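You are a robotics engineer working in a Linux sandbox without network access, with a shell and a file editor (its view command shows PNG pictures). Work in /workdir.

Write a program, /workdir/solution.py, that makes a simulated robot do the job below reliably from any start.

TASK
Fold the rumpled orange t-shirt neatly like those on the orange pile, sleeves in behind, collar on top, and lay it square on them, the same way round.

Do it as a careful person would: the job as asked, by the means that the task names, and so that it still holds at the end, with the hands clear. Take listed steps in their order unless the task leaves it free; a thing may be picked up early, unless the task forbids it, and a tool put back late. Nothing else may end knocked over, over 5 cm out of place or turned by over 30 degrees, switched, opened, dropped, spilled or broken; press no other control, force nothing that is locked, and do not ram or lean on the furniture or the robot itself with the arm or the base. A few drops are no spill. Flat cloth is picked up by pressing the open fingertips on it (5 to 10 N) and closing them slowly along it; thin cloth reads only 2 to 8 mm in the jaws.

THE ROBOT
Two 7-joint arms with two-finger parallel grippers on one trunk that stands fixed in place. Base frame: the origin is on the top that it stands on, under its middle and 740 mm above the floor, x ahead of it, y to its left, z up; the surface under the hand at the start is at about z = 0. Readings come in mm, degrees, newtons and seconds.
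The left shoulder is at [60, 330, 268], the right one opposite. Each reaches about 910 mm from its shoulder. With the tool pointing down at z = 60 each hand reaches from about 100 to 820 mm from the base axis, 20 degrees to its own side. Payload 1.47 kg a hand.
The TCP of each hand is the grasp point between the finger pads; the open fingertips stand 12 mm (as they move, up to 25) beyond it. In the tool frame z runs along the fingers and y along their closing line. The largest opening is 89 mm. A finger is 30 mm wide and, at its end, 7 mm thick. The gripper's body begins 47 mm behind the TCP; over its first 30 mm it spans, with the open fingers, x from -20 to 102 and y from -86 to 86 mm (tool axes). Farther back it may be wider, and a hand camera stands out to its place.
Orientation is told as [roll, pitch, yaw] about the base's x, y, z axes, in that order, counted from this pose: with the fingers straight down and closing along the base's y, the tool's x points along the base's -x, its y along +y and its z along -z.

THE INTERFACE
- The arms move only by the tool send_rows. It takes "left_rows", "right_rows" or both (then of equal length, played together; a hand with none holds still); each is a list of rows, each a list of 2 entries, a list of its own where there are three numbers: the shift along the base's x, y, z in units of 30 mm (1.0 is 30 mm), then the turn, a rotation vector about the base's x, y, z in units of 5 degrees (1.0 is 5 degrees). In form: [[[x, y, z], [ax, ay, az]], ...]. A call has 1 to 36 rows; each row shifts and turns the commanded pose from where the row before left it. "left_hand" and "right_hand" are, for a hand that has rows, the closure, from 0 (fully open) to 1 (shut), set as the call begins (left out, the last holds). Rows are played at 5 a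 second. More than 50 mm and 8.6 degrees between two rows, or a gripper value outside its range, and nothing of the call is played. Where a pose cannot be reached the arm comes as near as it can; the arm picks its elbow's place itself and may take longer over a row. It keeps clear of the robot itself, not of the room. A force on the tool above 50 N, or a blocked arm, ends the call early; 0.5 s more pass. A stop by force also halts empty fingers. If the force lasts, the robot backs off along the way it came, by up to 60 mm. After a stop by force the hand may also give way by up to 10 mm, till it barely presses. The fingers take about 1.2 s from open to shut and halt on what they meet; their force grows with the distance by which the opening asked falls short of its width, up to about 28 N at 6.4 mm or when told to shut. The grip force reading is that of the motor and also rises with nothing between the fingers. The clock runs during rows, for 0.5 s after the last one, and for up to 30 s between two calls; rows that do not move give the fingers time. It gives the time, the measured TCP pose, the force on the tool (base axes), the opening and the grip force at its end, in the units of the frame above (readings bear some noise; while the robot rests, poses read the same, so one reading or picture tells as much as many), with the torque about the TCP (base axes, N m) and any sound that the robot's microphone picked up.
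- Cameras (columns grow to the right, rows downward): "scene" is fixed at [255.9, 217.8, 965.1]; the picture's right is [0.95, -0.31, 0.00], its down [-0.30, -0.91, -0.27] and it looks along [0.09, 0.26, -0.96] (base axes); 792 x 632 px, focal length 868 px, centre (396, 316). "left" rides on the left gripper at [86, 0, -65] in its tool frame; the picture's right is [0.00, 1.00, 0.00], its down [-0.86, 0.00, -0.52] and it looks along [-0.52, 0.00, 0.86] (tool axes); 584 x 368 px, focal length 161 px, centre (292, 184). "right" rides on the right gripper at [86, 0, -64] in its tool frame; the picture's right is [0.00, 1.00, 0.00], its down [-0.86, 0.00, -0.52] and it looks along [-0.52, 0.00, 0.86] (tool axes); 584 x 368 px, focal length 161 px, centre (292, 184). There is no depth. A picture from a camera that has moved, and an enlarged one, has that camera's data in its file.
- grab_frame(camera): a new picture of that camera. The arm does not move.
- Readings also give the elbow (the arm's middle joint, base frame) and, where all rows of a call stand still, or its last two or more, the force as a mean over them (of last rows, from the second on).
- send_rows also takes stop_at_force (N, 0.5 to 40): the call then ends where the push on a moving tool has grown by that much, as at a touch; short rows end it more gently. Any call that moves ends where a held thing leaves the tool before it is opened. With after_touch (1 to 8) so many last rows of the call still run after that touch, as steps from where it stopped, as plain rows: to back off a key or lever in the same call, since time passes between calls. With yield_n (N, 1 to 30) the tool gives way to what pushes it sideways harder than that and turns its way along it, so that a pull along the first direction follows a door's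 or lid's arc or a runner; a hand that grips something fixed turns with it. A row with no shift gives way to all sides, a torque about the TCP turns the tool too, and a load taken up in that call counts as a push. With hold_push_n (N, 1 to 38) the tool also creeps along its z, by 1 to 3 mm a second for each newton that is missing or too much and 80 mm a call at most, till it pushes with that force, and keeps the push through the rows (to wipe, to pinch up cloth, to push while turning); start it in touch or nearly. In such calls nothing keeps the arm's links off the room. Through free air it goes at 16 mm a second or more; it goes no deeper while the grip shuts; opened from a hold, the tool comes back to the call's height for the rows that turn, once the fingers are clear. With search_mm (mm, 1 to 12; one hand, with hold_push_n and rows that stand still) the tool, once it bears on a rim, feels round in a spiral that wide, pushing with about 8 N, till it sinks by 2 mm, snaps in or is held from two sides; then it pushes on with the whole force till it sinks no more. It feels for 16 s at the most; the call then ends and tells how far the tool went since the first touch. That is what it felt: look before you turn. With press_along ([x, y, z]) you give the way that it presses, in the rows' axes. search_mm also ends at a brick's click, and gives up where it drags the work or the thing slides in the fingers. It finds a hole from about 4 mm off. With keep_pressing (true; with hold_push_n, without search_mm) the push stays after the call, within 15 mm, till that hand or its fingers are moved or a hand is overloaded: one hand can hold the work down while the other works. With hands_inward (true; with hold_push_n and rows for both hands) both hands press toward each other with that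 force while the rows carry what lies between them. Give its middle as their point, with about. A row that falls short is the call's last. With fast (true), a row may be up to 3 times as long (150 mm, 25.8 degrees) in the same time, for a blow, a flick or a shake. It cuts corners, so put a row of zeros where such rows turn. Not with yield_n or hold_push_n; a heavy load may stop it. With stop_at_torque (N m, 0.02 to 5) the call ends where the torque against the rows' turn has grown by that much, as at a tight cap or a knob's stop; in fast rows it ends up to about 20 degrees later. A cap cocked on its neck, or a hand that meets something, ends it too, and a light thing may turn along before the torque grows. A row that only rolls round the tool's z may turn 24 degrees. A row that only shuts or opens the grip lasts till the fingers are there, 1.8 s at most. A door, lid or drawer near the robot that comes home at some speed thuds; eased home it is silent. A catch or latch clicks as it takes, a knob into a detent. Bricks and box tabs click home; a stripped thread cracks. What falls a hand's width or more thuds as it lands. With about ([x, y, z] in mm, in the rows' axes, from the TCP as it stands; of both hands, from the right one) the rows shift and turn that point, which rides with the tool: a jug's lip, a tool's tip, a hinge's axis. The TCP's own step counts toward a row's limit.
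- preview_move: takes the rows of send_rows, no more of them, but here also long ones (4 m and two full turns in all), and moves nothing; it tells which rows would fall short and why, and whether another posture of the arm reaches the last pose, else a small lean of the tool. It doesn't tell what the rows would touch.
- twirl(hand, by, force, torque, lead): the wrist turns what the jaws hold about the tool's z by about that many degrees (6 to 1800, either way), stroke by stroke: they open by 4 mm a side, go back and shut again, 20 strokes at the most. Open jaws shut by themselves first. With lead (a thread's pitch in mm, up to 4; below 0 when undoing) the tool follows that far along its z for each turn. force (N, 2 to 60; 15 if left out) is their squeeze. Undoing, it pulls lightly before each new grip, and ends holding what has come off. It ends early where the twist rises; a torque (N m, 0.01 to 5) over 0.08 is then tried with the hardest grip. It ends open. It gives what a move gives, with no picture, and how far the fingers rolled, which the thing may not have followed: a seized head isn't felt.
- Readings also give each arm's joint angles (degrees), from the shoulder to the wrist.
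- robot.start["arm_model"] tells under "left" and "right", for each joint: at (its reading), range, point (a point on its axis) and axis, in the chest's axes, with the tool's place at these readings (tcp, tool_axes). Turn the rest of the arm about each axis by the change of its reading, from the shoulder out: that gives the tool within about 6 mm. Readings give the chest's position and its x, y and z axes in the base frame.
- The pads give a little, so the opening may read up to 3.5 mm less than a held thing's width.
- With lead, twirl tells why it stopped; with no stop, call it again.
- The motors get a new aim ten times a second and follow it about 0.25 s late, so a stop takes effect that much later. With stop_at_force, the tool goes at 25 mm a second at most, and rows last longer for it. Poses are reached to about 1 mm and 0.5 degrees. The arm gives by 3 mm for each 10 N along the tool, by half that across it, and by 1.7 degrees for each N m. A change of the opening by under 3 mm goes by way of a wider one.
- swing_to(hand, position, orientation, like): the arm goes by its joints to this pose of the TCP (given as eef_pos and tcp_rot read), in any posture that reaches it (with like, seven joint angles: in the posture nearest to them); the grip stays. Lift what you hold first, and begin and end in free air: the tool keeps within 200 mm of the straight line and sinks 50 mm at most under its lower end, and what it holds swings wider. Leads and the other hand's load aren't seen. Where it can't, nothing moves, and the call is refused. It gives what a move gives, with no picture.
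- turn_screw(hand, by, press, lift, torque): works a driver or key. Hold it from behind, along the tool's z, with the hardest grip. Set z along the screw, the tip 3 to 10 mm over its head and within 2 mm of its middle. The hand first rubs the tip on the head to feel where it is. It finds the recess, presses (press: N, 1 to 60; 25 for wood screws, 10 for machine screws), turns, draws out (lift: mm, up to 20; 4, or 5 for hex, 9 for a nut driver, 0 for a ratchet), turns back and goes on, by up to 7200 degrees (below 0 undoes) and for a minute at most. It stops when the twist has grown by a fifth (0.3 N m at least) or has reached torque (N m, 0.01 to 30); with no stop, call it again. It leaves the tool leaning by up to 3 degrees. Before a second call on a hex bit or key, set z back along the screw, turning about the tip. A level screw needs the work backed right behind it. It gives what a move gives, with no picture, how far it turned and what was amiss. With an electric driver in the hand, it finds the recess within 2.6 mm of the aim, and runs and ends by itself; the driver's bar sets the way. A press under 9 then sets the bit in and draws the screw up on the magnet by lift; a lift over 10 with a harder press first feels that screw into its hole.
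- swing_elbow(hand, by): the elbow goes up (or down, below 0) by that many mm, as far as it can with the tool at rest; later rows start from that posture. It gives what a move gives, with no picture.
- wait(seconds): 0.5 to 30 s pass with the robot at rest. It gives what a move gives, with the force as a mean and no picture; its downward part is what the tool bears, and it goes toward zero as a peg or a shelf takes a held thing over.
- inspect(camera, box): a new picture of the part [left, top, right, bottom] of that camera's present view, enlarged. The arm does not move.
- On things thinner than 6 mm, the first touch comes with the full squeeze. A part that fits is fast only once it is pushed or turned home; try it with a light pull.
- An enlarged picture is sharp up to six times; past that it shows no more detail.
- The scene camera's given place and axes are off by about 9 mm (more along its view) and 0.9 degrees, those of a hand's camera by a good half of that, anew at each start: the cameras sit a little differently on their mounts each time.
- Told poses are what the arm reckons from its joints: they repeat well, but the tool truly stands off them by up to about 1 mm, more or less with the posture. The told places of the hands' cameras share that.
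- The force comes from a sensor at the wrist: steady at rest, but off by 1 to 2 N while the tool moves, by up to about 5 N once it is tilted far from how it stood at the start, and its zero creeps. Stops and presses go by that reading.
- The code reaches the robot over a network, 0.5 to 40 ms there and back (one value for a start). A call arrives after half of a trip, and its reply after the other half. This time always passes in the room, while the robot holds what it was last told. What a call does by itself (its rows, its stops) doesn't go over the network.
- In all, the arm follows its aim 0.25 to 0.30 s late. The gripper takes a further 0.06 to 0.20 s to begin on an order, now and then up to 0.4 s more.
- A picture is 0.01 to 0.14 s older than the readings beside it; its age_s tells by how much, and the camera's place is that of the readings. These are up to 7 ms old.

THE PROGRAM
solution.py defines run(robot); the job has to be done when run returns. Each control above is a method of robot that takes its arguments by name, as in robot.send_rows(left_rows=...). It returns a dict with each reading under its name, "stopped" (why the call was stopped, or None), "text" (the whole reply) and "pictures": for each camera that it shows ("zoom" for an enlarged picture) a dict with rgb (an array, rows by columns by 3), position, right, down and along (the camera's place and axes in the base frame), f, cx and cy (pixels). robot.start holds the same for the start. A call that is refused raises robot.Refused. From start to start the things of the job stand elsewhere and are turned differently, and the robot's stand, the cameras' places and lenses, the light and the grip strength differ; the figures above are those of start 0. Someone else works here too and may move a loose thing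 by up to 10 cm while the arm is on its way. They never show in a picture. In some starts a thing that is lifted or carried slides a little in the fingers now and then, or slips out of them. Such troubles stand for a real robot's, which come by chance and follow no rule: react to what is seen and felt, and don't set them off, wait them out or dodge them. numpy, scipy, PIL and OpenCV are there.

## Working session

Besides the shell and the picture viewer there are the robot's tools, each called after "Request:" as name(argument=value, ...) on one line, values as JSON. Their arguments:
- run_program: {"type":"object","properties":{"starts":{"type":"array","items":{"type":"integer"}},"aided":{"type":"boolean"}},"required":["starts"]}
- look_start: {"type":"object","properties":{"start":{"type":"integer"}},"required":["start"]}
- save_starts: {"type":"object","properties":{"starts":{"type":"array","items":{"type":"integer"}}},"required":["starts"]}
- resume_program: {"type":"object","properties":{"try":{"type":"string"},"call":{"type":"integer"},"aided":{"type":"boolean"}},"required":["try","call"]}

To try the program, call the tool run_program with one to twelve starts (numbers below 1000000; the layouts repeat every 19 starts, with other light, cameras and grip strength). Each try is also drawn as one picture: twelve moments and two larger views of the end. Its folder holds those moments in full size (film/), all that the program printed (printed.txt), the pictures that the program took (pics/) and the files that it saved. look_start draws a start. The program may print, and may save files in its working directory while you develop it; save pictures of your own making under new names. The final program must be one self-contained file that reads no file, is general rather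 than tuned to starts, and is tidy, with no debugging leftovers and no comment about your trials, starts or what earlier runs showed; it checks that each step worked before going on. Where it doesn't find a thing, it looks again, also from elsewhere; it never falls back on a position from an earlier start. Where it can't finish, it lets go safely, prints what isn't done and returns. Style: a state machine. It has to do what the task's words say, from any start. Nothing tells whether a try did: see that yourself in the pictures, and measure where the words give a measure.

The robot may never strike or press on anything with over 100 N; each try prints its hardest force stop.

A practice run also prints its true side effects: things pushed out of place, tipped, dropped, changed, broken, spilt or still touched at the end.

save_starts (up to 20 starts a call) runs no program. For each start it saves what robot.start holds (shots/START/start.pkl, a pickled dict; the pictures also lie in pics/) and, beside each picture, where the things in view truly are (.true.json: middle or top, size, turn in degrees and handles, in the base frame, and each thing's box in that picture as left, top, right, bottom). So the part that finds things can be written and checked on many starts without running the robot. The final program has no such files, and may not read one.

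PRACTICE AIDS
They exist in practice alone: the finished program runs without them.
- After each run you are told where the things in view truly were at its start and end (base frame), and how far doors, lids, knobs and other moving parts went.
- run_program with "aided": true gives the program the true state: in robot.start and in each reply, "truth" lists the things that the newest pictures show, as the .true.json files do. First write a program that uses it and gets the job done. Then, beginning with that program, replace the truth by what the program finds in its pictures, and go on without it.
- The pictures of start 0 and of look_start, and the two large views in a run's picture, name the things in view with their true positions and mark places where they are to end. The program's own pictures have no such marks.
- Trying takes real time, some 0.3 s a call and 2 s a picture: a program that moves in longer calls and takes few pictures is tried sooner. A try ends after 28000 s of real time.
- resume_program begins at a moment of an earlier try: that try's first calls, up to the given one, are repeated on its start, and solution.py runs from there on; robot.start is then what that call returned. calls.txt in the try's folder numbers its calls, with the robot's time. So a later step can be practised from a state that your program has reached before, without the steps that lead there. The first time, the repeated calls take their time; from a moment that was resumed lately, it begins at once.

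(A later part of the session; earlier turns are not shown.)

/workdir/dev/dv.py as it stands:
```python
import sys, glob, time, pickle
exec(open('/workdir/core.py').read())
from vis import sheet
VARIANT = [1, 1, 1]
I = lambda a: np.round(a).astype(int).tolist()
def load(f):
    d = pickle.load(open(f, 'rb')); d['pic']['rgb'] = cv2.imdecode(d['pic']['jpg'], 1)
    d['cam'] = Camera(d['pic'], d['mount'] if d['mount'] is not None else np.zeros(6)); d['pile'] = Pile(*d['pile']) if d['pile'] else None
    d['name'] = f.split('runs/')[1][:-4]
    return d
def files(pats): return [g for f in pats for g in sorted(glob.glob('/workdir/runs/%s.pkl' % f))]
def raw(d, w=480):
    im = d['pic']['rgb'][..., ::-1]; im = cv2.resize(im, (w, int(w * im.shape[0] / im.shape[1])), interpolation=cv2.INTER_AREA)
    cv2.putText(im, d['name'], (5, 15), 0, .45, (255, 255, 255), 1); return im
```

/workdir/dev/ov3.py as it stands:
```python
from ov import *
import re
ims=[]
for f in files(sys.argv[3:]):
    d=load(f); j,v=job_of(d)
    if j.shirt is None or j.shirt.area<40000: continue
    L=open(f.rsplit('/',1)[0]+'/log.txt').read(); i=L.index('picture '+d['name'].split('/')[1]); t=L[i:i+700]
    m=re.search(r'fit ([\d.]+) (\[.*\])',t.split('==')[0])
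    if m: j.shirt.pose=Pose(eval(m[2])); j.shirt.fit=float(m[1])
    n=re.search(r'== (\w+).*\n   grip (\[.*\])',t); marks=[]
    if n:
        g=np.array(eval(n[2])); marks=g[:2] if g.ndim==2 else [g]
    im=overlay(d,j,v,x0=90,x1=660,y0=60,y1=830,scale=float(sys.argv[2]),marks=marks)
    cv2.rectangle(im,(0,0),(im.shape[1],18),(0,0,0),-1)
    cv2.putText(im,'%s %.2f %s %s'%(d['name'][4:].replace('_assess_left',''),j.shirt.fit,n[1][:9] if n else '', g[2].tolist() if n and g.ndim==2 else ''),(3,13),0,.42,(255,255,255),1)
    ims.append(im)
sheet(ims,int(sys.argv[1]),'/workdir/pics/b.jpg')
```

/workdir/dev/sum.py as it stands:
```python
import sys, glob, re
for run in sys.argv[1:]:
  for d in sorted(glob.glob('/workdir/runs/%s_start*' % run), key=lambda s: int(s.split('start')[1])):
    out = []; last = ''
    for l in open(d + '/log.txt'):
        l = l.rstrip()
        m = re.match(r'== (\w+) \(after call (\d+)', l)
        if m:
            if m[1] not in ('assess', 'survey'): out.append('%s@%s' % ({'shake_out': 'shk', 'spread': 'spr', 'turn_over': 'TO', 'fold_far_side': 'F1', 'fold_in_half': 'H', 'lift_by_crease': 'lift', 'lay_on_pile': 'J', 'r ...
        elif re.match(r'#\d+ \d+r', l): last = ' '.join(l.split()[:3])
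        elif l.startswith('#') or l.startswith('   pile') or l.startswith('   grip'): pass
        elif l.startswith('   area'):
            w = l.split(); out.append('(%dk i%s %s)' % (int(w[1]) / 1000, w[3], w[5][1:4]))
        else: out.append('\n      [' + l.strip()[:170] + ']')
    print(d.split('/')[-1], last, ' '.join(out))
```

Request:
run_program(starts=[76,77,80,81,82,85,86,88,90,91,92,93])

```text
start 76: the program ran to its end; ended at 321 s after 135 calls; force stops 0; side effects: none; picture: runs/048_start76/film.png
truly, at the start (base frame, mm): orange t-shirt middle [392.0, 481.0, 35.0], its own corners (two of the hem, then the upper outer ends) [[397.0, 562.0, 2.0], [415.0, 486.0, 1.0], [294.0, 464.0, 1.0], [465.0, 542.0, 3.0]], the middle of its top edge [339.0, 390.0, 2.0], 17% lying open; folded orange t-shirt middle [322.0, 55.0, 40.0], turned 77.0 degrees; folded orange t-shirt middle [312.0, 58.0, 19.0], turned 74.0 degrees; shirt board middle [316.0, 54.0, 5.0], turned 76.0 degrees
truly, at the end (base frame, mm): orange t-shirt middle [333.0, 51.0, 63.0], its own corners (two of the hem, then the upper outer ends) [[220.0, 45.0, 55.0], [239.0, 154.0, 54.0], [282.0, 23.0, 71.0], [343.0, 74.0, 55.0]], the middle of its top edge [201.0, 71.0, 51.0], 29% lying open; folded orange t-shirt middle [322.0, 55.0, 40.0], turned 77.0 degrees; folded orange t-shirt middle [312.0, 58.0, 19.0], turned 74.0 degrees; shirt board middle [316.0, 54.0, 5.0], turned 76.0 degrees

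start 77: the program ran to its end; ended at 716 s after 301 calls; force stops 0; side effects: shirt is still touched; picture: runs/048_start77/film.png
truly, at the start (base frame, mm): orange t-shirt middle [392.0, 481.0, 35.0], its own corners (two of the hem, then the upper outer ends) [[397.0, 562.0, 2.0], [415.0, 486.0, 1.0], [294.0, 464.0, 1.0], [465.0, 542.0, 3.0]], the middle of its top edge [339.0, 390.0, 2.0], 17% lying open; folded orange t-shirt middle [346.0, -26.0, 40.0], turned 114.0 degrees; folded orange t-shirt middle [338.0, -35.0, 19.0], turned 111.0 degrees; shirt board middle [342.0, -30.0, 5.0], turned 113.0 degrees; red terry cloth middle [223.0, 747.0, 20.0], its own corners [[233.0, 721.0, 3.0], [119.0, 722.0, 3.0], [110.0, 750.0, 3.0], [306.0, 680.0, 3.0]], 26% lying open; yellow polishing cloth middle [467.0, 899.0, 24.0], its own corners [[388.0, 875.0, 3.0], [408.0, 949.0, 10.0], [449.0, 955.0, 1.0], [493.0, 816.0, 2.0]], 22% lying open
truly, at the end (base frame, mm): orange t-shirt middle [393.0, 480.0, 30.0], its own corners (two of the hem, then the upper outer ends) [[436.0, 703.0, 72.0], [480.0, 614.0, 2.0], [450.0, 338.0, 2.0], [428.0, 384.0, 30.0]], the middle of its top edge [346.0, 318.0, 26.0], 30% lying open; yellow polishing cloth middle [467.0, 899.0, 24.0], its own corners [[388.0, 875.0, 3.0], [408.0, 949.0, 10.0], [449.0, 955.0, 1.0], [493.0, 816.0, 2.0]], 22% lying open; red terry cloth middle [223.0, 747.0, 20.0], its own corners [[233.0, 721.0, 3.0], [119.0, 722.0, 3.0], [110.0, 750.0, 3.0], [309.0, 681.0, 3.0]], 26% lying open; grey sock middle [289.0, 920.0, 29.0], its own corners (two of the hem, then the upper outer ends) [[315.0, 956.0, 5.0], [260.0, 904.0, 9.0], [302.0, 884.0, 10.0], [257.0, 879.0, 10.0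]], the middle of its top edge [291.0, 959.0, 35.0], 21% lying open; folded orange t-shirt middle [346.0, -26.0, 40.0], turned 114.0 degrees; folded orange t-shirt middle [338.0, -35.0, 19.0], turned 111.0 degrees; shirt board middle [342.0, -30.0, 5.0], turned 113.0 degrees; red receiver box middle [382.0, 1044.0, 12.0], turned 85.0 degrees; grey sock middle [145.0, 924.0, 31.0], its own corners (two of the hem, then the upper outer ends) [[191.0, 904.0, 3.0], [155.0, 944.0, 14.0], [137.0, 916.0, 1.0], [120.0, 870.0, 2.0]], the middle of its top edge [137.0, 912.0, 90.0], 22% lying open; yellow spinner box middle [262.0, 1044.0, 18.0], turned 96.0 degrees

start 80: the program ran to its end; ended at 333 s after 139 calls; force stops 0; side effects: none; picture: runs/048_start80/film.png
truly, at the start (base frame, mm): orange t-shirt middle [392.0, 481.0, 35.0], its own corners (two of the hem, then the upper outer ends) [[397.0, 562.0, 2.0], [415.0, 486.0, 1.0], [294.0, 464.0, 1.0], [465.0, 542.0, 3.0]], the middle of its top edge [339.0, 390.0, 2.0], 17% lying open; folded orange t-shirt middle [317.0, 61.0, 40.0], turned 115.0 degrees; folded orange t-shirt middle [310.0, 52.0, 19.0], turned 113.0 degrees; shirt board middle [314.0, 56.0, 5.0], turned 114.0 degrees
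truly, at the end (base frame, mm): orange t-shirt middle [326.0, 72.0, 63.0], its own corners (two of the hem, then the upper outer ends) [[238.0, 5.0, 52.0], [198.0, 106.0, 52.0], [317.0, 22.0, 65.0], [306.0, 109.0, 51.0]], the middle of its top edge [224.0, 10.0, 52.0], 28% lying open; folded orange t-shirt middle [317.0, 61.0, 40.0], turned 115.0 degrees; folded orange t-shirt middle [310.0, 52.0, 19.0], turned 113.0 degrees; shirt board middle [314.0, 56.0, 5.0], turned 114.0 degrees

start 81: the program ran to its end; ended at 376 s after 161 calls; force stops 0; side effects: none; picture: runs/048_start81/film.png
truly, at the start (base frame, mm): orange t-shirt middle [392.0, 481.0, 35.0], its own corners (two of the hem, then the upper outer ends) [[397.0, 562.0, 2.0], [415.0, 486.0, 1.0], [294.0, 464.0, 1.0], [465.0, 542.0, 3.0]], the middle of its top edge [339.0, 390.0, 2.0], 17% lying open; folded orange t-shirt middle [358.0, 83.0, 40.0], turned 101.0 degrees; folded orange t-shirt middle [347.0, 71.0, 19.0], turned 98.0 degrees; shirt board middle [353.0, 80.0, 5.0], turned 99.0 degrees
truly, at the end (base frame, mm): orange t-shirt middle [366.0, 86.0, 65.0], its own corners (two of the hem, then the upper outer ends) [[263.0, 21.0, 55.0], [233.0, 126.0, 50.0], [330.0, 27.0, 83.0], [367.0, 109.0, 55.0]], the middle of its top edge [245.0, 60.0, 54.0], 27% lying open; folded orange t-shirt middle [358.0, 83.0, 40.0], turned 101.0 degrees; shirt board middle [353.0, 80.0, 5.0], turned 99.0 degrees

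start 82: the program ran to its end; ended at 342 s after 156 calls; force stops 0; side effects: none; picture: runs/048_start82/film.png
truly, at the start (base frame, mm): orange t-shirt middle [392.0, 481.0, 35.0], its own corners (two of the hem, then the upper outer ends) [[397.0, 562.0, 2.0], [415.0, 486.0, 1.0], [294.0, 464.0, 1.0], [465.0, 542.0, 3.0]], the middle of its top edge [339.0, 390.0, 2.0], 17% lying open; folded orange t-shirt middle [310.0, -67.0, 40.0], turned 63.0 degrees; folded orange t-shirt middle [300.0, -72.0, 19.0], turned 60.0 degrees; shirt board middle [304.0, -67.0, 5.0], turned 62.0 degrees
truly, at the end (base frame, mm): orange t-shirt middle [315.0, -71.0, 64.0], its own corners (two of the hem, then the upper outer ends) [[217.0, -27.0, 55.0], [236.0, 44.0, 47.0], [245.0, -107.0, 72.0], [345.0, -53.0, 52.0]], the middle of its top edge [193.0, -19.0, 62.0], 28% lying open; folded orange t-shirt middle [310.0, -68.0, 40.0], turned 63.0 degrees; folded orange t-shirt middle [300.0, -72.0, 19.0], turned 60.0 degrees; shirt board middle [304.0, -67.0, 5.0], turned 62.0 degrees

start 85: the program ran to its end; ended at 291 s after 125 calls; force stops 0; side effects: none; picture: runs/048_start85/film.png
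truly, at the start (base frame, mm): orange t-shirt middle [392.0, 481.0, 35.0], its own corners (two of the hem, then the upper outer ends) [[397.0, 562.0, 2.0], [415.0, 486.0, 1.0], [294.0, 464.0, 1.0], [465.0, 542.0, 3.0]], the middle of its top edge [339.0, 390.0, 2.0], 17% lying open; folded orange t-shirt middle [360.0, 47.0, 40.0], turned 65.0 degrees; folded orange t-shirt middle [350.0, 42.0, 19.0], turned 62.0 degrees; shirt board middle [354.0, 47.0, 5.0], turned 64.0 degrees; red terry cloth middle [223.0, 747.0, 20.0], its own corners [[233.0, 721.0, 3.0], [119.0, 722.0, 3.0], [110.0, 750.0, 3.0], [305.0, 680.0, 3.0]], 26% lying open
truly, at the end (base frame, mm): orange t-shirt middle [373.0, 35.0, 61.0], its own corners (two of the hem, then the upper outer ends) [[251.0, 48.0, 52.0], [280.0, 126.0, 55.0], [334.0, 14.0, 63.0], [376.0, 68.0, 55.0]], the middle of its top edge [261.0, 78.0, 56.0], 29% lying open; folded orange t-shirt middle [360.0, 47.0, 40.0], turned 65.0 degrees; folded orange t-shirt middle [350.0, 42.0, 19.0], turned 62.0 degrees; shirt board middle [354.0, 47.0, 5.0], turned 64.0 degrees

start 86: the program ran to its end; ended at 301 s after 131 calls; force stops 0; side effects: none; picture: runs/048_start86/film.png
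truly, at the start (base frame, mm): orange t-shirt middle [392.0, 481.0, 35.0], its own corners (two of the hem, then the upper outer ends) [[397.0, 562.0, 2.0], [415.0, 486.0, 1.0], [294.0, 464.0, 1.0], [465.0, 542.0, 3.0]], the middle of its top edge [339.0, 390.0, 2.0], 17% lying open; folded orange t-shirt middle [313.0, 30.0, 40.0], turned 110.0 degrees; folded orange t-shirt middle [304.0, 18.0, 19.0], turned 107.0 degrees; shirt board middle [308.0, 26.0, 5.0], turned 108.0 degrees; red terry cloth middle [223.0, 747.0, 20.0], its own corners [[233.0, 721.0, 3.0], [119.0, 722.0, 3.0], [110.0, 750.0, 3.0], [305.0, 680.0, 3.0]], 26% lying open
truly, at the end (base frame, mm): orange t-shirt middle [322.0, 35.0, 63.0], its own corners (two of the hem, then the upper outer ends) [[232.0, -42.0, 53.0], [191.0, 65.0, 52.0], [307.0, -2.0, 68.0], [308.0, 53.0, 56.0]], the middle of its top edge [202.0, -11.0, 53.0], 28% lying open; folded orange t-shirt middle [312.0, 30.0, 40.0], turned 110.0 degrees; shirt board middle [308.0, 26.0, 5.0], turned 108.0 degrees

start 88: the program ran to its end; ended at 457 s after 187 calls; force stops 0; side effects: none; picture: runs/048_start88/film.png
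truly, at the start (base frame, mm): orange t-shirt middle [392.0, 481.0, 35.0], its own corners (two of the hem, then the upper outer ends) [[397.0, 562.0, 2.0], [415.0, 486.0, 1.0], [294.0, 464.0, 1.0], [465.0, 542.0, 3.0]], the middle of its top edge [339.0, 390.0, 2.0], 17% lying open; folded orange t-shirt middle [341.0, 109.0, 40.0], turned 82.0 degrees; folded orange t-shirt middle [331.0, 114.0, 19.0], turned 79.0 degrees; shirt board middle [335.0, 107.0, 5.0], turned 80.0 degrees; red terry cloth middle [223.0, 747.0, 20.0], its own corners [[233.0, 721.0, 3.0], [119.0, 722.0, 3.0], [110.0, 750.0, 3.0], [306.0, 680.0, 3.0]], 26% lying open
truly, at the end (base frame, mm): orange t-shirt middle [358.0, 107.0, 62.0], its own corners (two of the hem, then the upper outer ends) [[255.0, 91.0, 56.0], [235.0, 165.0, 52.0], [322.0, 63.0, 67.0], [363.0, 146.0, 54.0]], the middle of its top edge [236.0, 120.0, 53.0], 28% lying open; folded orange t-shirt middle [341.0, 109.0, 40.0], turned 82.0 degrees; folded orange t-shirt middle [331.0, 114.0, 19.0], turned 79.0 degrees; shirt board middle [335.0, 107.0, 5.0], turned 80.0 degrees

start 90: the program ran to its end; ended at 283 s after 125 calls; force stops 0; side effects: none; picture: runs/048_start90/film.png
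truly, at the start (base frame, mm): orange t-shirt middle [392.0, 481.0, 35.0], its own corners (two of the hem, then the upper outer ends) [[397.0, 562.0, 2.0], [415.0, 486.0, 1.0], [294.0, 464.0, 1.0], [465.0, 542.0, 3.0]], the middle of its top edge [339.0, 390.0, 2.0], 17% lying open; folded orange t-shirt middle [354.0, 48.0, 40.0], turned 107.0 degrees; folded orange t-shirt middle [345.0, 35.0, 19.0], turned 105.0 degrees; shirt board middle [350.0, 44.0, 5.0], turned 106.0 degrees; red terry cloth middle [223.0, 747.0, 20.0], its own corners [[233.0, 721.0, 3.0], [119.0, 722.0, 3.0], [110.0, 750.0, 3.0], [306.0, 680.0, 3.0]], 26% lying open
truly, at the end (base frame, mm): orange t-shirt middle [361.0, 52.0, 65.0], its own corners (two of the hem, then the upper outer ends) [[278.0, -1.0, 55.0], [235.0, 94.0, 52.0], [336.0, -16.0, 67.0], [337.0, 73.0, 57.0]], the middle of its top edge [235.0, 14.0, 51.0], 27% lying open; folded orange t-shirt middle [354.0, 48.0, 40.0], turned 107.0 degrees; shirt board middle [350.0, 44.0, 5.0], turned 106.0 degrees

start 91: the program ran to its end; ended at 720 s after 306 calls; force stops 0; side effects: none; picture: runs/048_start91/film.png
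truly, at the start (base frame, mm): orange t-shirt middle [392.0, 481.0, 35.0], its own corners (two of the hem, then the upper outer ends) [[397.0, 562.0, 2.0], [415.0, 486.0, 1.0], [294.0, 464.0, 1.0], [465.0, 542.0, 3.0]], the middle of its top edge [339.0, 390.0, 2.0], 17% lying open; folded orange t-shirt middle [349.0, 22.0, 40.0], turned 69.0 degrees; folded orange t-shirt middle [339.0, 19.0, 19.0], turned 66.0 degrees; shirt board middle [343.0, 22.0, 5.0], turned 67.0 degrees
truly, at the end (base frame, mm): orange t-shirt middle [511.0, 291.0, 13.0], its own corners (two of the hem, then the upper outer ends) [[441.0, 500.0, 2.0], [457.0, 458.0, 2.0], [519.0, 168.0, 32.0], [410.0, 250.0, 1.0]], the middle of its top edge [497.0, 162.0, 4.0], 43% lying open; folded orange t-shirt middle [349.0, 22.0, 40.0], turned 69.0 degrees; folded orange t-shirt middle [339.0, 19.0, 19.0], turned 66.0 degrees; shirt board middle [343.0, 22.0, 5.0], turned 67.0 degrees

start 92: the program ran to its end; ended at 374 s after 156 calls; force stops 0; side effects: none; picture: runs/048_start92/film.png
truly, at the start (base frame, mm): orange t-shirt middle [392.0, 481.0, 35.0], its own corners (two of the hem, then the upper outer ends) [[397.0, 562.0, 2.0], [415.0, 486.0, 1.0], [294.0, 464.0, 1.0], [465.0, 542.0, 3.0]], the middle of its top edge [339.0, 390.0, 2.0], 17% lying open; folded orange t-shirt middle [314.0, 72.0, 40.0], turned 115.0 degrees; folded orange t-shirt middle [306.0, 63.0, 19.0], turned 112.0 degrees; shirt board middle [310.0, 67.0, 5.0], turned 114.0 degrees
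truly, at the end (base frame, mm): orange t-shirt middle [320.0, 76.0, 64.0], its own corners (two of the hem, then the upper outer ends) [[236.0, -9.0, 55.0], [185.0, 85.0, 52.0], [301.0, 8.0, 80.0], [308.0, 116.0, 51.0]], the middle of its top edge [208.0, 15.0, 53.0], 26% lying open; folded orange t-shirt middle [314.0, 72.0, 40.0], turned 115.0 degrees; folded orange t-shirt middle [306.0, 63.0, 19.0], turned 112.0 degrees; shirt board middle [310.0, 67.0, 5.0], turned 114.0 degrees

start 93: the program ran to its end; ended at 319 s after 140 calls; force stops 0; side effects: none; picture: runs/048_start93/film.png
truly, at the start (base frame, mm): orange t-shirt middle [392.0, 481.0, 35.0], its own corners (two of the hem, then the upper outer ends) [[397.0, 562.0, 2.0], [415.0, 486.0, 1.0], [294.0, 464.0, 1.0], [465.0, 542.0, 3.0]], the middle of its top edge [339.0, 390.0, 2.0], 17% lying open; folded orange t-shirt middle [356.0, 93.0, 40.0], turned 93.0 degrees; folded orange t-shirt middle [347.0, 87.0, 19.0], turned 90.0 degrees; shirt board middle [351.0, 90.0, 5.0], turned 91.0 degrees; red terry cloth middle [223.0, 747.0, 20.0], its own corners [[233.0, 721.0, 3.0], [119.0, 722.0, 3.0], [110.0, 750.0, 3.0], [306.0, 680.0, 3.0]], 26% lying open
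truly, at the end (base frame, mm): orange t-shirt middle [372.0, 91.0, 63.0], its own corners (two of the hem, then the upper outer ends) [[263.0, 51.0, 55.0], [250.0, 145.0, 52.0], [349.0, 46.0, 72.0], [366.0, 130.0, 51.0]], the middle of its top edge [252.0, 70.0, 54.0], 27% lying open; folded orange t-shirt middle [356.0, 93.0, 40.0], turned 93.0 degrees; folded orange t-shirt middle [347.0, 87.0, 19.0], turned 90.0 degrees; shirt board middle [351.0, 90.0, 5.0], turned 91.0 degrees
```

```bash
cd /workdir/dev && python sum.py 048 | cut -c1-220 | head -150; python fin.py 4 0.8 '048*/*check_right'
```

```text
048_start76 #134 2590r 321.0s (30k i280 .00) shk@31 spr@38 (108k i0 .94) shk@49 spr@56 (116k i0 .95) TO@68 (136k i2308 .93) TO@79 (151k i0 .96) TO@91 (155k i2529 .97) F1@103 H@111 
      [strip angle 94.4 wav 1.7 collar 116.6 miss 3.2 ends [26, 498] widths [285, 348, 291, 271, 278, 286]] lift@121 
      [strip angle 94.1 wav 1.4 collar 106.6 miss 3.3 ends [26, 244] widths [287, 353, 301, 191, 0, 0]] J@128 check@133 
      [score 0.96 shift [-3.  7.] turn 4.5 body [107. 104.] reach [109. 111.] ends [128. 131.] tuft [-96. 111.   7.]] 
      [PASSED] 
      [The shirt lies folded on the pile.]
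048_start77 #300 4067r 716.1s (30k i190 .00) shk@29 shk@40 shk@51 spr@58 (115k i0 .95) TO@70 (140k i2040 .94) F1@82 H@90 
      [strip angle 95.7 wav 0.9 collar 106.8 miss 3.2 ends [25, 498] widths [285, 342, 293, 272, 282, 289]] lift@100 
      [strip angle 96.1 wav 27.2 collar 106.8 miss 3.3 ends [22, 243] widths [284, 347, 296, 185, 0, 0]] 
      [lift_by_crease: the shirt does not lie straight] rec@103 (79k i0 .87) shk@108 spr@115 (126k i452 .95) shk@127 spr@134 (114k i0 .95) TO@146 (141k i2247 .94) TO@158 (148k i0 .94) TO@170 (150k i2246 .96) TO@182 (149k
      [strip angle 93.1 wav 2.5 collar 102.2 miss 3.3 ends [24, 489] widths [275, 329, 273, 264, 277, 284]] lift@225 
      [strip angle 87.1 wav 3.6 collar 103.8 miss 3.2 ends [26, 255] widths [278, 332, 273, 179, 0, 0]] J@232 check@237 
      [score 0.91 shift [-7. 22.] turn 4.5 body [ 97. 111.] reach [103. 123.] ends [126. 136.] tuft [-80. 123.  12.]] 
      [check: it lies askew] take_from_pile@239 shk@240 shk@251 spr@258 (103k i2346 .93) TO@270 (123k i0 .95) TO@282 (138k i1282 .91) shk@294 spr@301 
      [stopping] 
      [The shirt lies folded on the pile.]
048_start80 #138 2681r 332.7s (30k i175 .00) shk@32 shk@43 spr@50 (88k i1935 .95) shk@61 spr@68 (106k i508 .96) TO@80 (145k i0 .96) TO@91 (157k i2263 .97) F1@103 H@111 
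      [strip angle 89.7 wav 1.4 collar 104.0 miss 2.5 ends [28, 492] widths [314, 351, 288, 282, 283, 283]] lift@121 
      [strip angle 88.6 wav 1.0 collar 109.9 miss 2.3 ends [27, 241] widths [318, 356, 284, 149, 0, 0]] J@128 check@133 
      [score 0.97 shift [-7. -1.] turn 3.0 body [ 99. 108.] reach [101. 120.] ends [118. 130.] tuft [-69. 120.  12.]] tuck_in@135 check@137 
      [score 0.97 shift [-7. -1.] turn 3.0 body [ 99. 107.] reach [102. 115.] ends [118. 130.] tuft [-70. 115.   8.]] 
      [PASSED] 
      [The shirt lies folded on the pile.]
048_start81 #160 2745r 376.3s (30k i103 .00) shk@37 shk@48 spr@55 (124k i2138 .93) TO@66 (136k i1296 .98) TO@77 (162k i0 .98) TO@88 (145k i948 .96) TO@100 (157k i0 .98) TO@112 (159k i1921 .98) F1@124 H@132 
      [strip angle 94.8 wav 1.5 collar 108.5 miss 2.3 ends [26, 496] widths [291, 342, 284, 282, 282, 281]] lift@142 
      [strip angle 92.9 wav 1.0 collar 108.3 miss 3.7 ends [22, 249] widths [298, 346, 285, 172, 0, 0]] J@150 check@155 
      [score 0.93 shift [-4. 11.] turn 3.0 body [103. 103.] reach [106. 118.] ends [128. 128.] tuft [-74. 118.  14.]] tuck_in@157 check@159 
      [score 0.94 shift [-4. 11.] turn 3.0 body [103. 103.] reach [106. 110.] ends [127. 128.] tuft [-77. 110.   7.]] 
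      [PASSED] 
      [The shirt lies folded on the pile.]
048_start82 #155 2637r 341.7s (29k i113 .00) shk@37 shk@51 spr@58 (113k i2437 .94) TO@72 (126k i739 .97) TO@84 (162k i0 .96) TO@96 (148k i2013 .97) F1@108 H@116 
      [strip angle 94.8 wav 2.2 collar 104.5 miss 3.3 ends [28, 486] widths [290, 339, 275, 273, 275, 278]] lift@129 
      [strip angle 92.7 wav 2.0 collar 102.2 miss 3.3 ends [21, 242] widths [296, 337, 265, 136, 0, 0]] J@137 check@146 
      [score 0.95 shift [-0. 11.] turn 6.0 body [ 99. 101.] reach [104. 114.] ends [135. 132.] tuft [-84. 114.  14.]] tuck_in@149 check@154 
      [score 0.95 shift [ 0. 11.] turn 6.0 body [100. 100.] reach [104. 107.] ends [135. 133.] tuft [-80. 107.   7.]] 
      [PASSED] 
      [The shirt lies folded on the pile.]
048_start85 #124 2546r 290.9s (30k i308 .00) shk@29 shk@40 spr@47 (105k i1048 .94) TO@58 (132k i3638 .95) TO@70 (165k i0 .97) TO@82 (165k i3216 .98) F1@93 H@101 
      [strip angle 93.7 wav 1.8 collar 112.2 miss 1.7 ends [24, 502] widths [323, 368, 302, 289, 290, 289]] lift@110 
      [strip angle 91.8 wav 2.0 collar 114.1 miss 1.6 ends [21, 242] widths [325, 372, 283, 139, 0, 0]] J@117 check@122 
      [score 0.97 shift [ 4. -5.] turn 3.0 body [112.  98.] reach [117. 103.] ends [114. 127.] tuft [108. 103.   5.]] 
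      [PASSED] 
      [The shirt lies folded on the pile.]
048_start86 #130 2364r 301.3s (30k i305 .00) shk@34 shk@45 spr@52 (119k i2987 .91) TO@63 (140k i1281 .98) TO@75 (169k i0 .96) TO@87 (166k i3167 .97) F1@99 H@107 
      [strip angle 93.8 wav 1.8 collar 104.4 miss 3.0 ends [27, 500] widths [304, 352, 296, 288, 288, 292]] lift@117 
      [strip angle 93.5 wav 1.0 collar 110.4 miss 3.1 ends [27, 248] widths [304, 357, 302, 194, 0, 0]] J@124 check@129 
      [score 0.96 shift [-3.  4.] turn 1.5 body [107. 106.] reach [112. 116.] ends [126. 123.] tuft [-74. 116.  10.]] 
      [PASSED] 
      [The shirt lies folded on the pile.]
048_start88 #186 3142r 456.7s (30k i220 .00) shk@33 shk@44 spr@51 (77k i213 .86) shk@62 spr@70 (129k i2819 .93) TO@82 
      [! right hand out of reach, approached as far as the arm can: row 7 (row 7: the arm would meet the other arm; short by 10.0 mm and 1.0 degrees)] 
      [turn_over: the left hand fell short: None] rec@86 
      [! the left upper arm leant on something, up to 14 N] 
      [! the left upper arm leant on something, up to 14 N] 
      [! the left upper arm leant on something, up to 16 N] (62k i0 .00) shk@104 spr@116 (113k i0 .95) TO@128 (146k i0 .97) TO@139 (151k i1786 .97) F1@151 H@159 
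      [strip angle 89.3 wav 1.1 collar 104.0 miss 1.7 ends [28, 498] widths [307, 350, 282, 280, 281, 285]] lift@168 
      [strip angle 89.1 wav 1.4 collar 99.9 miss 2.5 ends [23, 241] widths [303, 354, 285, 177, 0, 0]] J@176 check@181 
      [score 0.98 shift [-1.  6.] turn 4.5 body [101. 100.] reach [103. 113.] ends [121. 132.] tuft [102. 113.  13.]] tuck_in@183 check@185 
      [score 0.98 shift [-1.  7.] turn 3.0 body [102. 100.] reach [103. 108.] ends [120. 132.] tuft [ 77. 108.   8.]] 
      [PASSED] 
      [The shirt lies folded on the pile.]
048_start90 #124 2273r 282.8s (30k i212 .00) shk@29 shk@40 spr@47 (123k i2581 .94) TO@58 (120k i320 .94) TO@70 (161k i0 .97) TO@82 (161k i2591 .97) F1@93 H@101 
      [strip angle 94.2 wav 1.5 collar 100.4 miss 2.6 ends [29, 504] widths [287, 341, 282, 274, 282, 289]] lift@111 
      [strip angle 92.8 wav 1.0 collar 106.4 miss 3.3 ends [25, 255] widths [291, 347, 287, 182, 0, 0]] J@118 check@123 
      [score 0.96 shift [-11.   6.] turn 1.5 body [ 95. 102.] reach [102. 107.] ends [130. 123.] tuft [ -94. -102.    7.]] 
      [PASSED] 
      [The shirt lies folded on the pile.]
048_start91 #304 4272r 719.7s (30k i268 .00) shk@29 shk@40 spr@47 (90k i974 .93) shk@58 spr@65 (116k i1537 .96) TO@77 (118k i0 .88) shk@89 spr@96 (112k i0 .96) shk@108 spr@115 (92k i27 .92) shk@127 spr@134 (112k i0 .90) 
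      [strip angle 95.6 wav 6.0 collar 64.0 miss 3.8 ends [15, 479] widths [250, 275, 272, 282, 288, 227]] 
      [fold_in_half: the crease does not run along the shirt] rec@262 (121k i0 .91) shk@267 spr@274 (86k i0 .89) shk@286 spr@293 (80k i0 .90) shk@306 
      [stopping] 
      [The shirt lies folded on the pile.]
048_start92 #155 2722r 373.8s (30k i259 .00) shk@33 shk@44 spr@51 (119k i1729 .94) TO@62 (125k i928 .98) TO@73 (171k i0 .97) TO@85 (143k i824 .98) TO@96 (153k i0 .97) TO@108 (156k i2431 .98) F1@120 H@128 
      [strip angle 90.6 wav 2.1 collar 108.1 miss 3.3 ends [27, 491] widths [295, 337, 284, 279, 284, 285]] lift@138 
      [strip angle 88.1 wav 0.9 collar 97.7 miss 3.4 ends [28, 252] widths [298, 346, 290, 183, 0, 0]] J@145 check@150 
      [score 0.97 shift [-9.  6.] turn 3.0 body [95. 99.] reach [ 98. 112.] ends [128. 121.] tuft [-82. 112.  13.]] tuck_in@152 check@154 
      [score 0.97 shift [-9.  6.] turn 3.0 body [95. 99.] reach [ 98. 105.] ends [128. 122.] tuft [-84. 105.   6.]] 
      [PASSED] 
      [The shirt lies folded on the pile.]
048_start93 #139 2557r 319.0s (30k i270 .00) shk@35 shk@46 spr@53 (83k i0 .91) shk@65 spr@72 (109k i1618 .94) TO@84 (141k i0 .97) TO@95 (157k i2878 .98) F1@107 H@115 
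      [strip angle 87.5 wav 1.0 collar 105.9 miss 2.7 ends [25, 496] widths [312, 353, 284, 285, 285, 286]] lift@125 
      [strip angle 86.2 wav 0.7 collar 109.7 miss 2.9 ends [21, 243] widths [317, 356, 285, 139, 0, 0]] J@133 check@138 
      [score 0.94 shift [-6. -0.] turn 1.5 body [107.  99.] reach [110. 104.] ends [117. 130.] tuft [-76. 104.   5.]] 
      [PASSED] 
      [The shirt lies folded on the pile.]
048_start76/135_check_right pile est [0, 1] -1.0 51 
048_start77/239_check_right pile est [1, 2] -1.4 49 
048_start80/135_check_right pile est [0, 1] -1.6 46 
048_start80/139_check_right pile est [0, 1] -1.6 46 
048_start81/157_check_right pile est [2, 1] -2.5 51 
048_start81/161_check_right pile est [2, 1] -2.5 51 
048_start82/149_check_right pile est [1, -1] -1.1 41 
048_start82/156_check_right pile est [1, -1] -1.1 41 
048_start85/125_check_right pile est [0, 0] -0.8 54 
048_start86/131_check_right pile est [1, 1] -2.4 55 
048_start88/183_check_right pile est [-1, 0] -1.5 40 
048_start88/187_check_right pile est [-1, 0] -1.5 40 
048_start90/125_check_right pile est [-1, -4] -1.3 42 
048_start92/152_check_right pile est [-2, -4] -1.3 44 
048_start92/156_check_right pile est [-2, -4] -1.3 44 
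048_start93/140_check_right pile est [0, -4] -1.3 48 
```

View /workdir/pics/b.jpg

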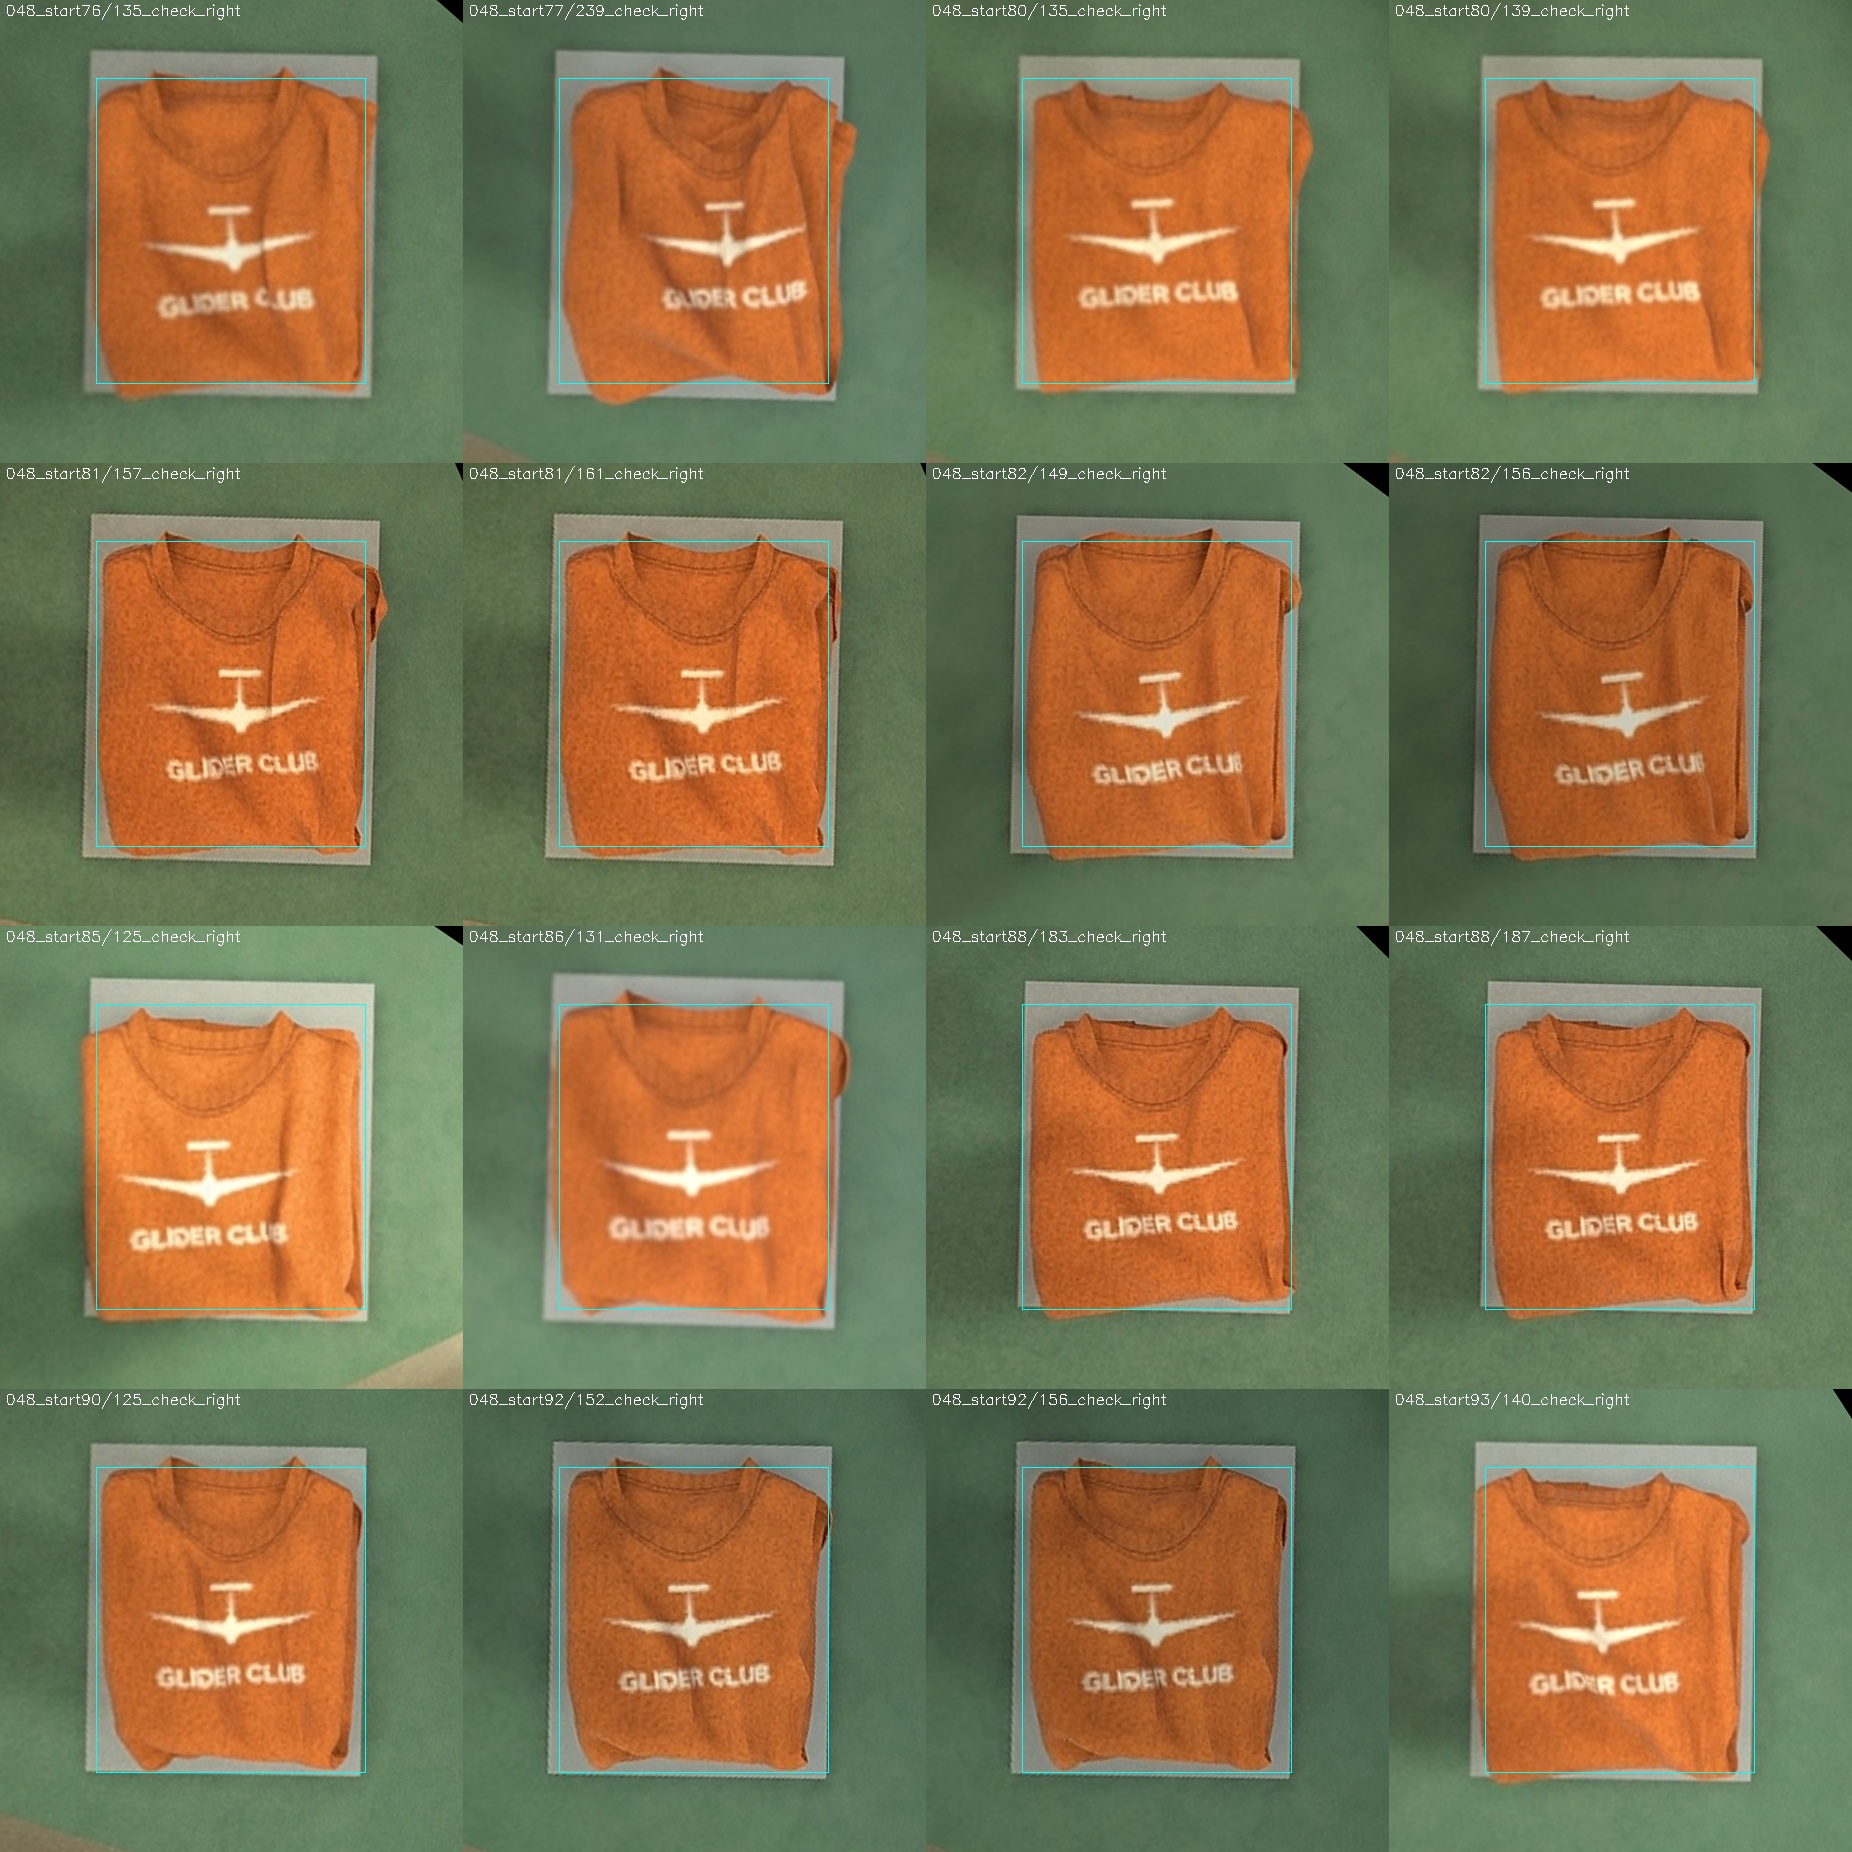

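```bash
cd /workdir/runs && grep -n "== turn_over (after call 82)" -B6 -A45 048_start88/log.txt | cut -c1-230
```

```text
98-#  joints [-32, 32, -4, 92, 2, 56, 49] [26, 53, 25, 65, -13, 50, -29]
99-#79 1537r 185.3s | L [439, 500, 591] F[0.0, -0.1, 0.0] w88.3 ex45 | R [369, 71, 337] F[-0.3, -0.3, 0.1] w88.8 ex118 
100-#80 1538r 187.1s swing_to right [-1, 5, 49, 97, 11, 78, -82] [42, 3, 5, 97, 14, 78, -84] [369, 71, 337] 
101-#81 picture 081_assess_right
102-#82 picture 082_assess_left
103-   area 129403 ink 2819 fit 0.939 [478.39, 428.92, 315.2, 49.47, 106.42, 0.02, 0.04]
104:== turn_over (after call 82)
105-   grip [[272, 390], [534, 674], [142, 53], [164, 468]] 47
106-#83 1548r 192.4s | L [534, 673, 32] F[0.2, -0.2, 0.1] w37.9 ex239 | R [273, 389, 35] F[-0.4, -0.5, 0.6] w37.9 ex142 
107-#84 1561r 194.0s | L [535, 674, 28] F[-1.0, -1.4, 6.2] w38.4 ex242 | R [273, 390, 30] F[0.0, -1.5, 5.2] w38.4 ex143 hold_push_n
108-#85 1621r 199.6s | L [536, 674, 29] F[0.0, -0.6, 6.6] w6.5 ex241 | R [274, 391, 30] F[0.9, -0.6, 6.5] w2.4 ex142 hold_push_n
109-#86 1661r 203.5s | L [413, 686, 215] F[0.1, -0.4, -0.3] w6.0 ex43 | R [245, 375, 205] F[-0.4, -0.3, -0.2] w2.4 ex111 
110-     ! right hand out of reach, approached as far as the arm can: row 7 (row 7: the arm would meet the other arm; short by 10.0 mm and 1.0 degrees)
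111-turn_over: the left hand fell short: None
112-== recover (after call 86)
113-#87 1675r 205.1s | R [256, 373, 198] F[12.0, 6.2, -7.4] w42.7 ex116 
114-     ! the left upper arm leant on something, up to 14 N
115-#88 1681r 205.9s | R [256, 373, 198] F[12.2, 6.1, -7.1] w42.7 ex116 
116-     ! the left upper arm leant on something, up to 14 N
117-#89 1716r 210.1s | R [362, -289, 323] F[-0.3, -0.6, 0.2] w45.1 ex-18 
118-     ! the left upper arm leant on something, up to 16 N
119-#90 1729r 211.4s swing right [-18, -481, 512] [-58, -374, 538] 
120-#91 1735r 212.2s | R [370, -328, 330] F[0.3, -0.3, 0.0] w45.1 ex-56 
121-#92 1746r 213.4s swing left [44, 507, 507] [87, 441, 543] 
122-#93 1762r 215.1s | L [411, 635, 280] F[0.4, -0.5, -0.4] w6.0 ex116 
123-#94 1768r 216.0s swing left [116, 328, 560] [115, 330, 560] 
124-#95 1777r 217.0s | L [408, 584, 345] F[0.2, -0.1, -0.4] w6.0 ex128 
125-#96 1791r 218.7s swing left [128, 265, 550] [70, 326, 566] 
126-#97 1819r 221.8s | L [408, 273, 636] F[-0.1, -0.1, -0.7] w5.3 ex37 
127-#98 1867r 227.6s | L [440, 742, 182] F[0.1, -0.3, -0.2] w5.3 ex154 
128-#99 1879r 229.0s | L [439, 752, 73] F[-0.1, -0.1, 0.0] w5.3 ex179 
129-#100 1892r 231.3s | L [439, 752, 73] F[0.2, 0.1, 0.2] w40.1 ex180 
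130-#101 1893r 232.7s | L [438, 774, 152] F[0.3, -0.1, 0.0] w40.1 ex169 
131-== assess (after call 101)
132-#  joints [-53, 26, 4, 95, -2, 59, -1] [15, -34, -11, 131, -6, 83, 5]
133-#102 1896r 236.9s | L [439, 500, 590] F[0.1, -0.1, -0.1] w88.8 ex54 | R [369, 71, 336] F[0.1, 0.0, 0.3] w88.8 ex105 
134-#103 picture 103_assess_right
135-#104 picture 104_assess_left
136-   area 62607 ink 0 fit 0.000 None
137-== shake_out (after call 104)
138-   grip [323, 309, 0] 28
139-#105 1901r 241.3s | R [379, -330, 323] F[0.0, -0.4, 0.1] w88.8 ex-45 
140-#106 1903r 243.2s | L [400, 428, 410] F[-0.1, -0.4, -0.3] w29.5 ex-18 
141-#107 1904r 244.2s swing left [-19, 237, 539] [-35, 271, 544] 
142-#108 1905r 246.2s | L [329, 322, 159] F[0.3, -0.1, 0.2] w29.5 ex-47 
143-#109 1906r 247.3s swing left [-48, 266, 538] [-51, 303, 543] 
144-#110 1909r 248.7s | L [322, 308, 32] F[0.0, 0.0, 0.3] w29.5 ex44 
145-#111 1920r 250.2s | L [322, 309, 29] F[-0.7, -0.7, 6.1] w30.0 ex50 hold_push_n
146-#112 1931r 251.6s | L [323, 309, 28] F[-0.7, 1.1, 5.2] w3.1 ex50 hold_push_n
147-#113 1976r 256.4s | L [407, 271, 634] F[-0.1, -0.1, -0.8] w3.1 ex32 
148-#114 2025r 261.6s | L [440, 744, 180] F[0.2, -0.2, -0.5] w2.9 ex183 
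149-#115 2054r 265.1s | R [401, 120, 327] F[0.2, -0.3, 0.4] w88.8 ex85 
```

```bash
cd /workdir/dev && python sum.py 048 | grep -A3 -E "start91|start77" | cut -c1-900; python ov3.py 5 0.55 '048_start91/*assess_left'
```

```text
048_start77 #300 4067r 716.1s (30k i190 .00) shk@29 shk@40 shk@51 spr@58 (115k i0 .95) TO@70 (140k i2040 .94) F1@82 H@90 
      [strip angle 95.7 wav 0.9 collar 106.8 miss 3.2 ends [25, 498] widths [285, 342, 293, 272, 282, 289]] lift@100 
      [strip angle 96.1 wav 27.2 collar 106.8 miss 3.3 ends [22, 243] widths [284, 347, 296, 185, 0, 0]] 
      [lift_by_crease: the shirt does not lie straight] rec@103 (79k i0 .87) shk@108 spr@115 (126k i452 .95) shk@127 spr@134 (114k i0 .95) TO@146 (141k i2247 .94) TO@158 (148k i0 .94) TO@170 (150k i2246 .96) TO@182 (149k i0 .96) TO@194 (151k i2313 .96) F1@207 H@215 
--
048_start91 #304 4272r 719.7s (30k i268 .00) shk@29 shk@40 spr@47 (90k i974 .93) shk@58 spr@65 (116k i1537 .96) TO@77 (118k i0 .88) shk@89 spr@96 (112k i0 .96) shk@108 spr@115 (92k i27 .92) shk@127 spr@134 (112k i0 .90) TO@146 (96k i0 .95) shk@158 spr@165 (99k i221 .93) TO@177 (156k i0 .97) TO@189 (153k i2837 .96) TO@200 (155k i0 .96) TO@213 (143k i2641 .96) TO@225 (149k i0 .96) TO@237 (153k i3098 .97) F1@249 H@257 
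      [strip angle 95.6 wav 6.0 collar 64.0 miss 3.8 ends [15, 479] widths [250, 275, 272, 282, 288, 227]] 
      [fold_in_half: the crease does not run along the shirt] rec@262 (121k i0 .91) shk@267 spr@274 (86k i0 .89) shk@286 spr@293 (80k i0 .90) shk@306 
      [stopping] 
```

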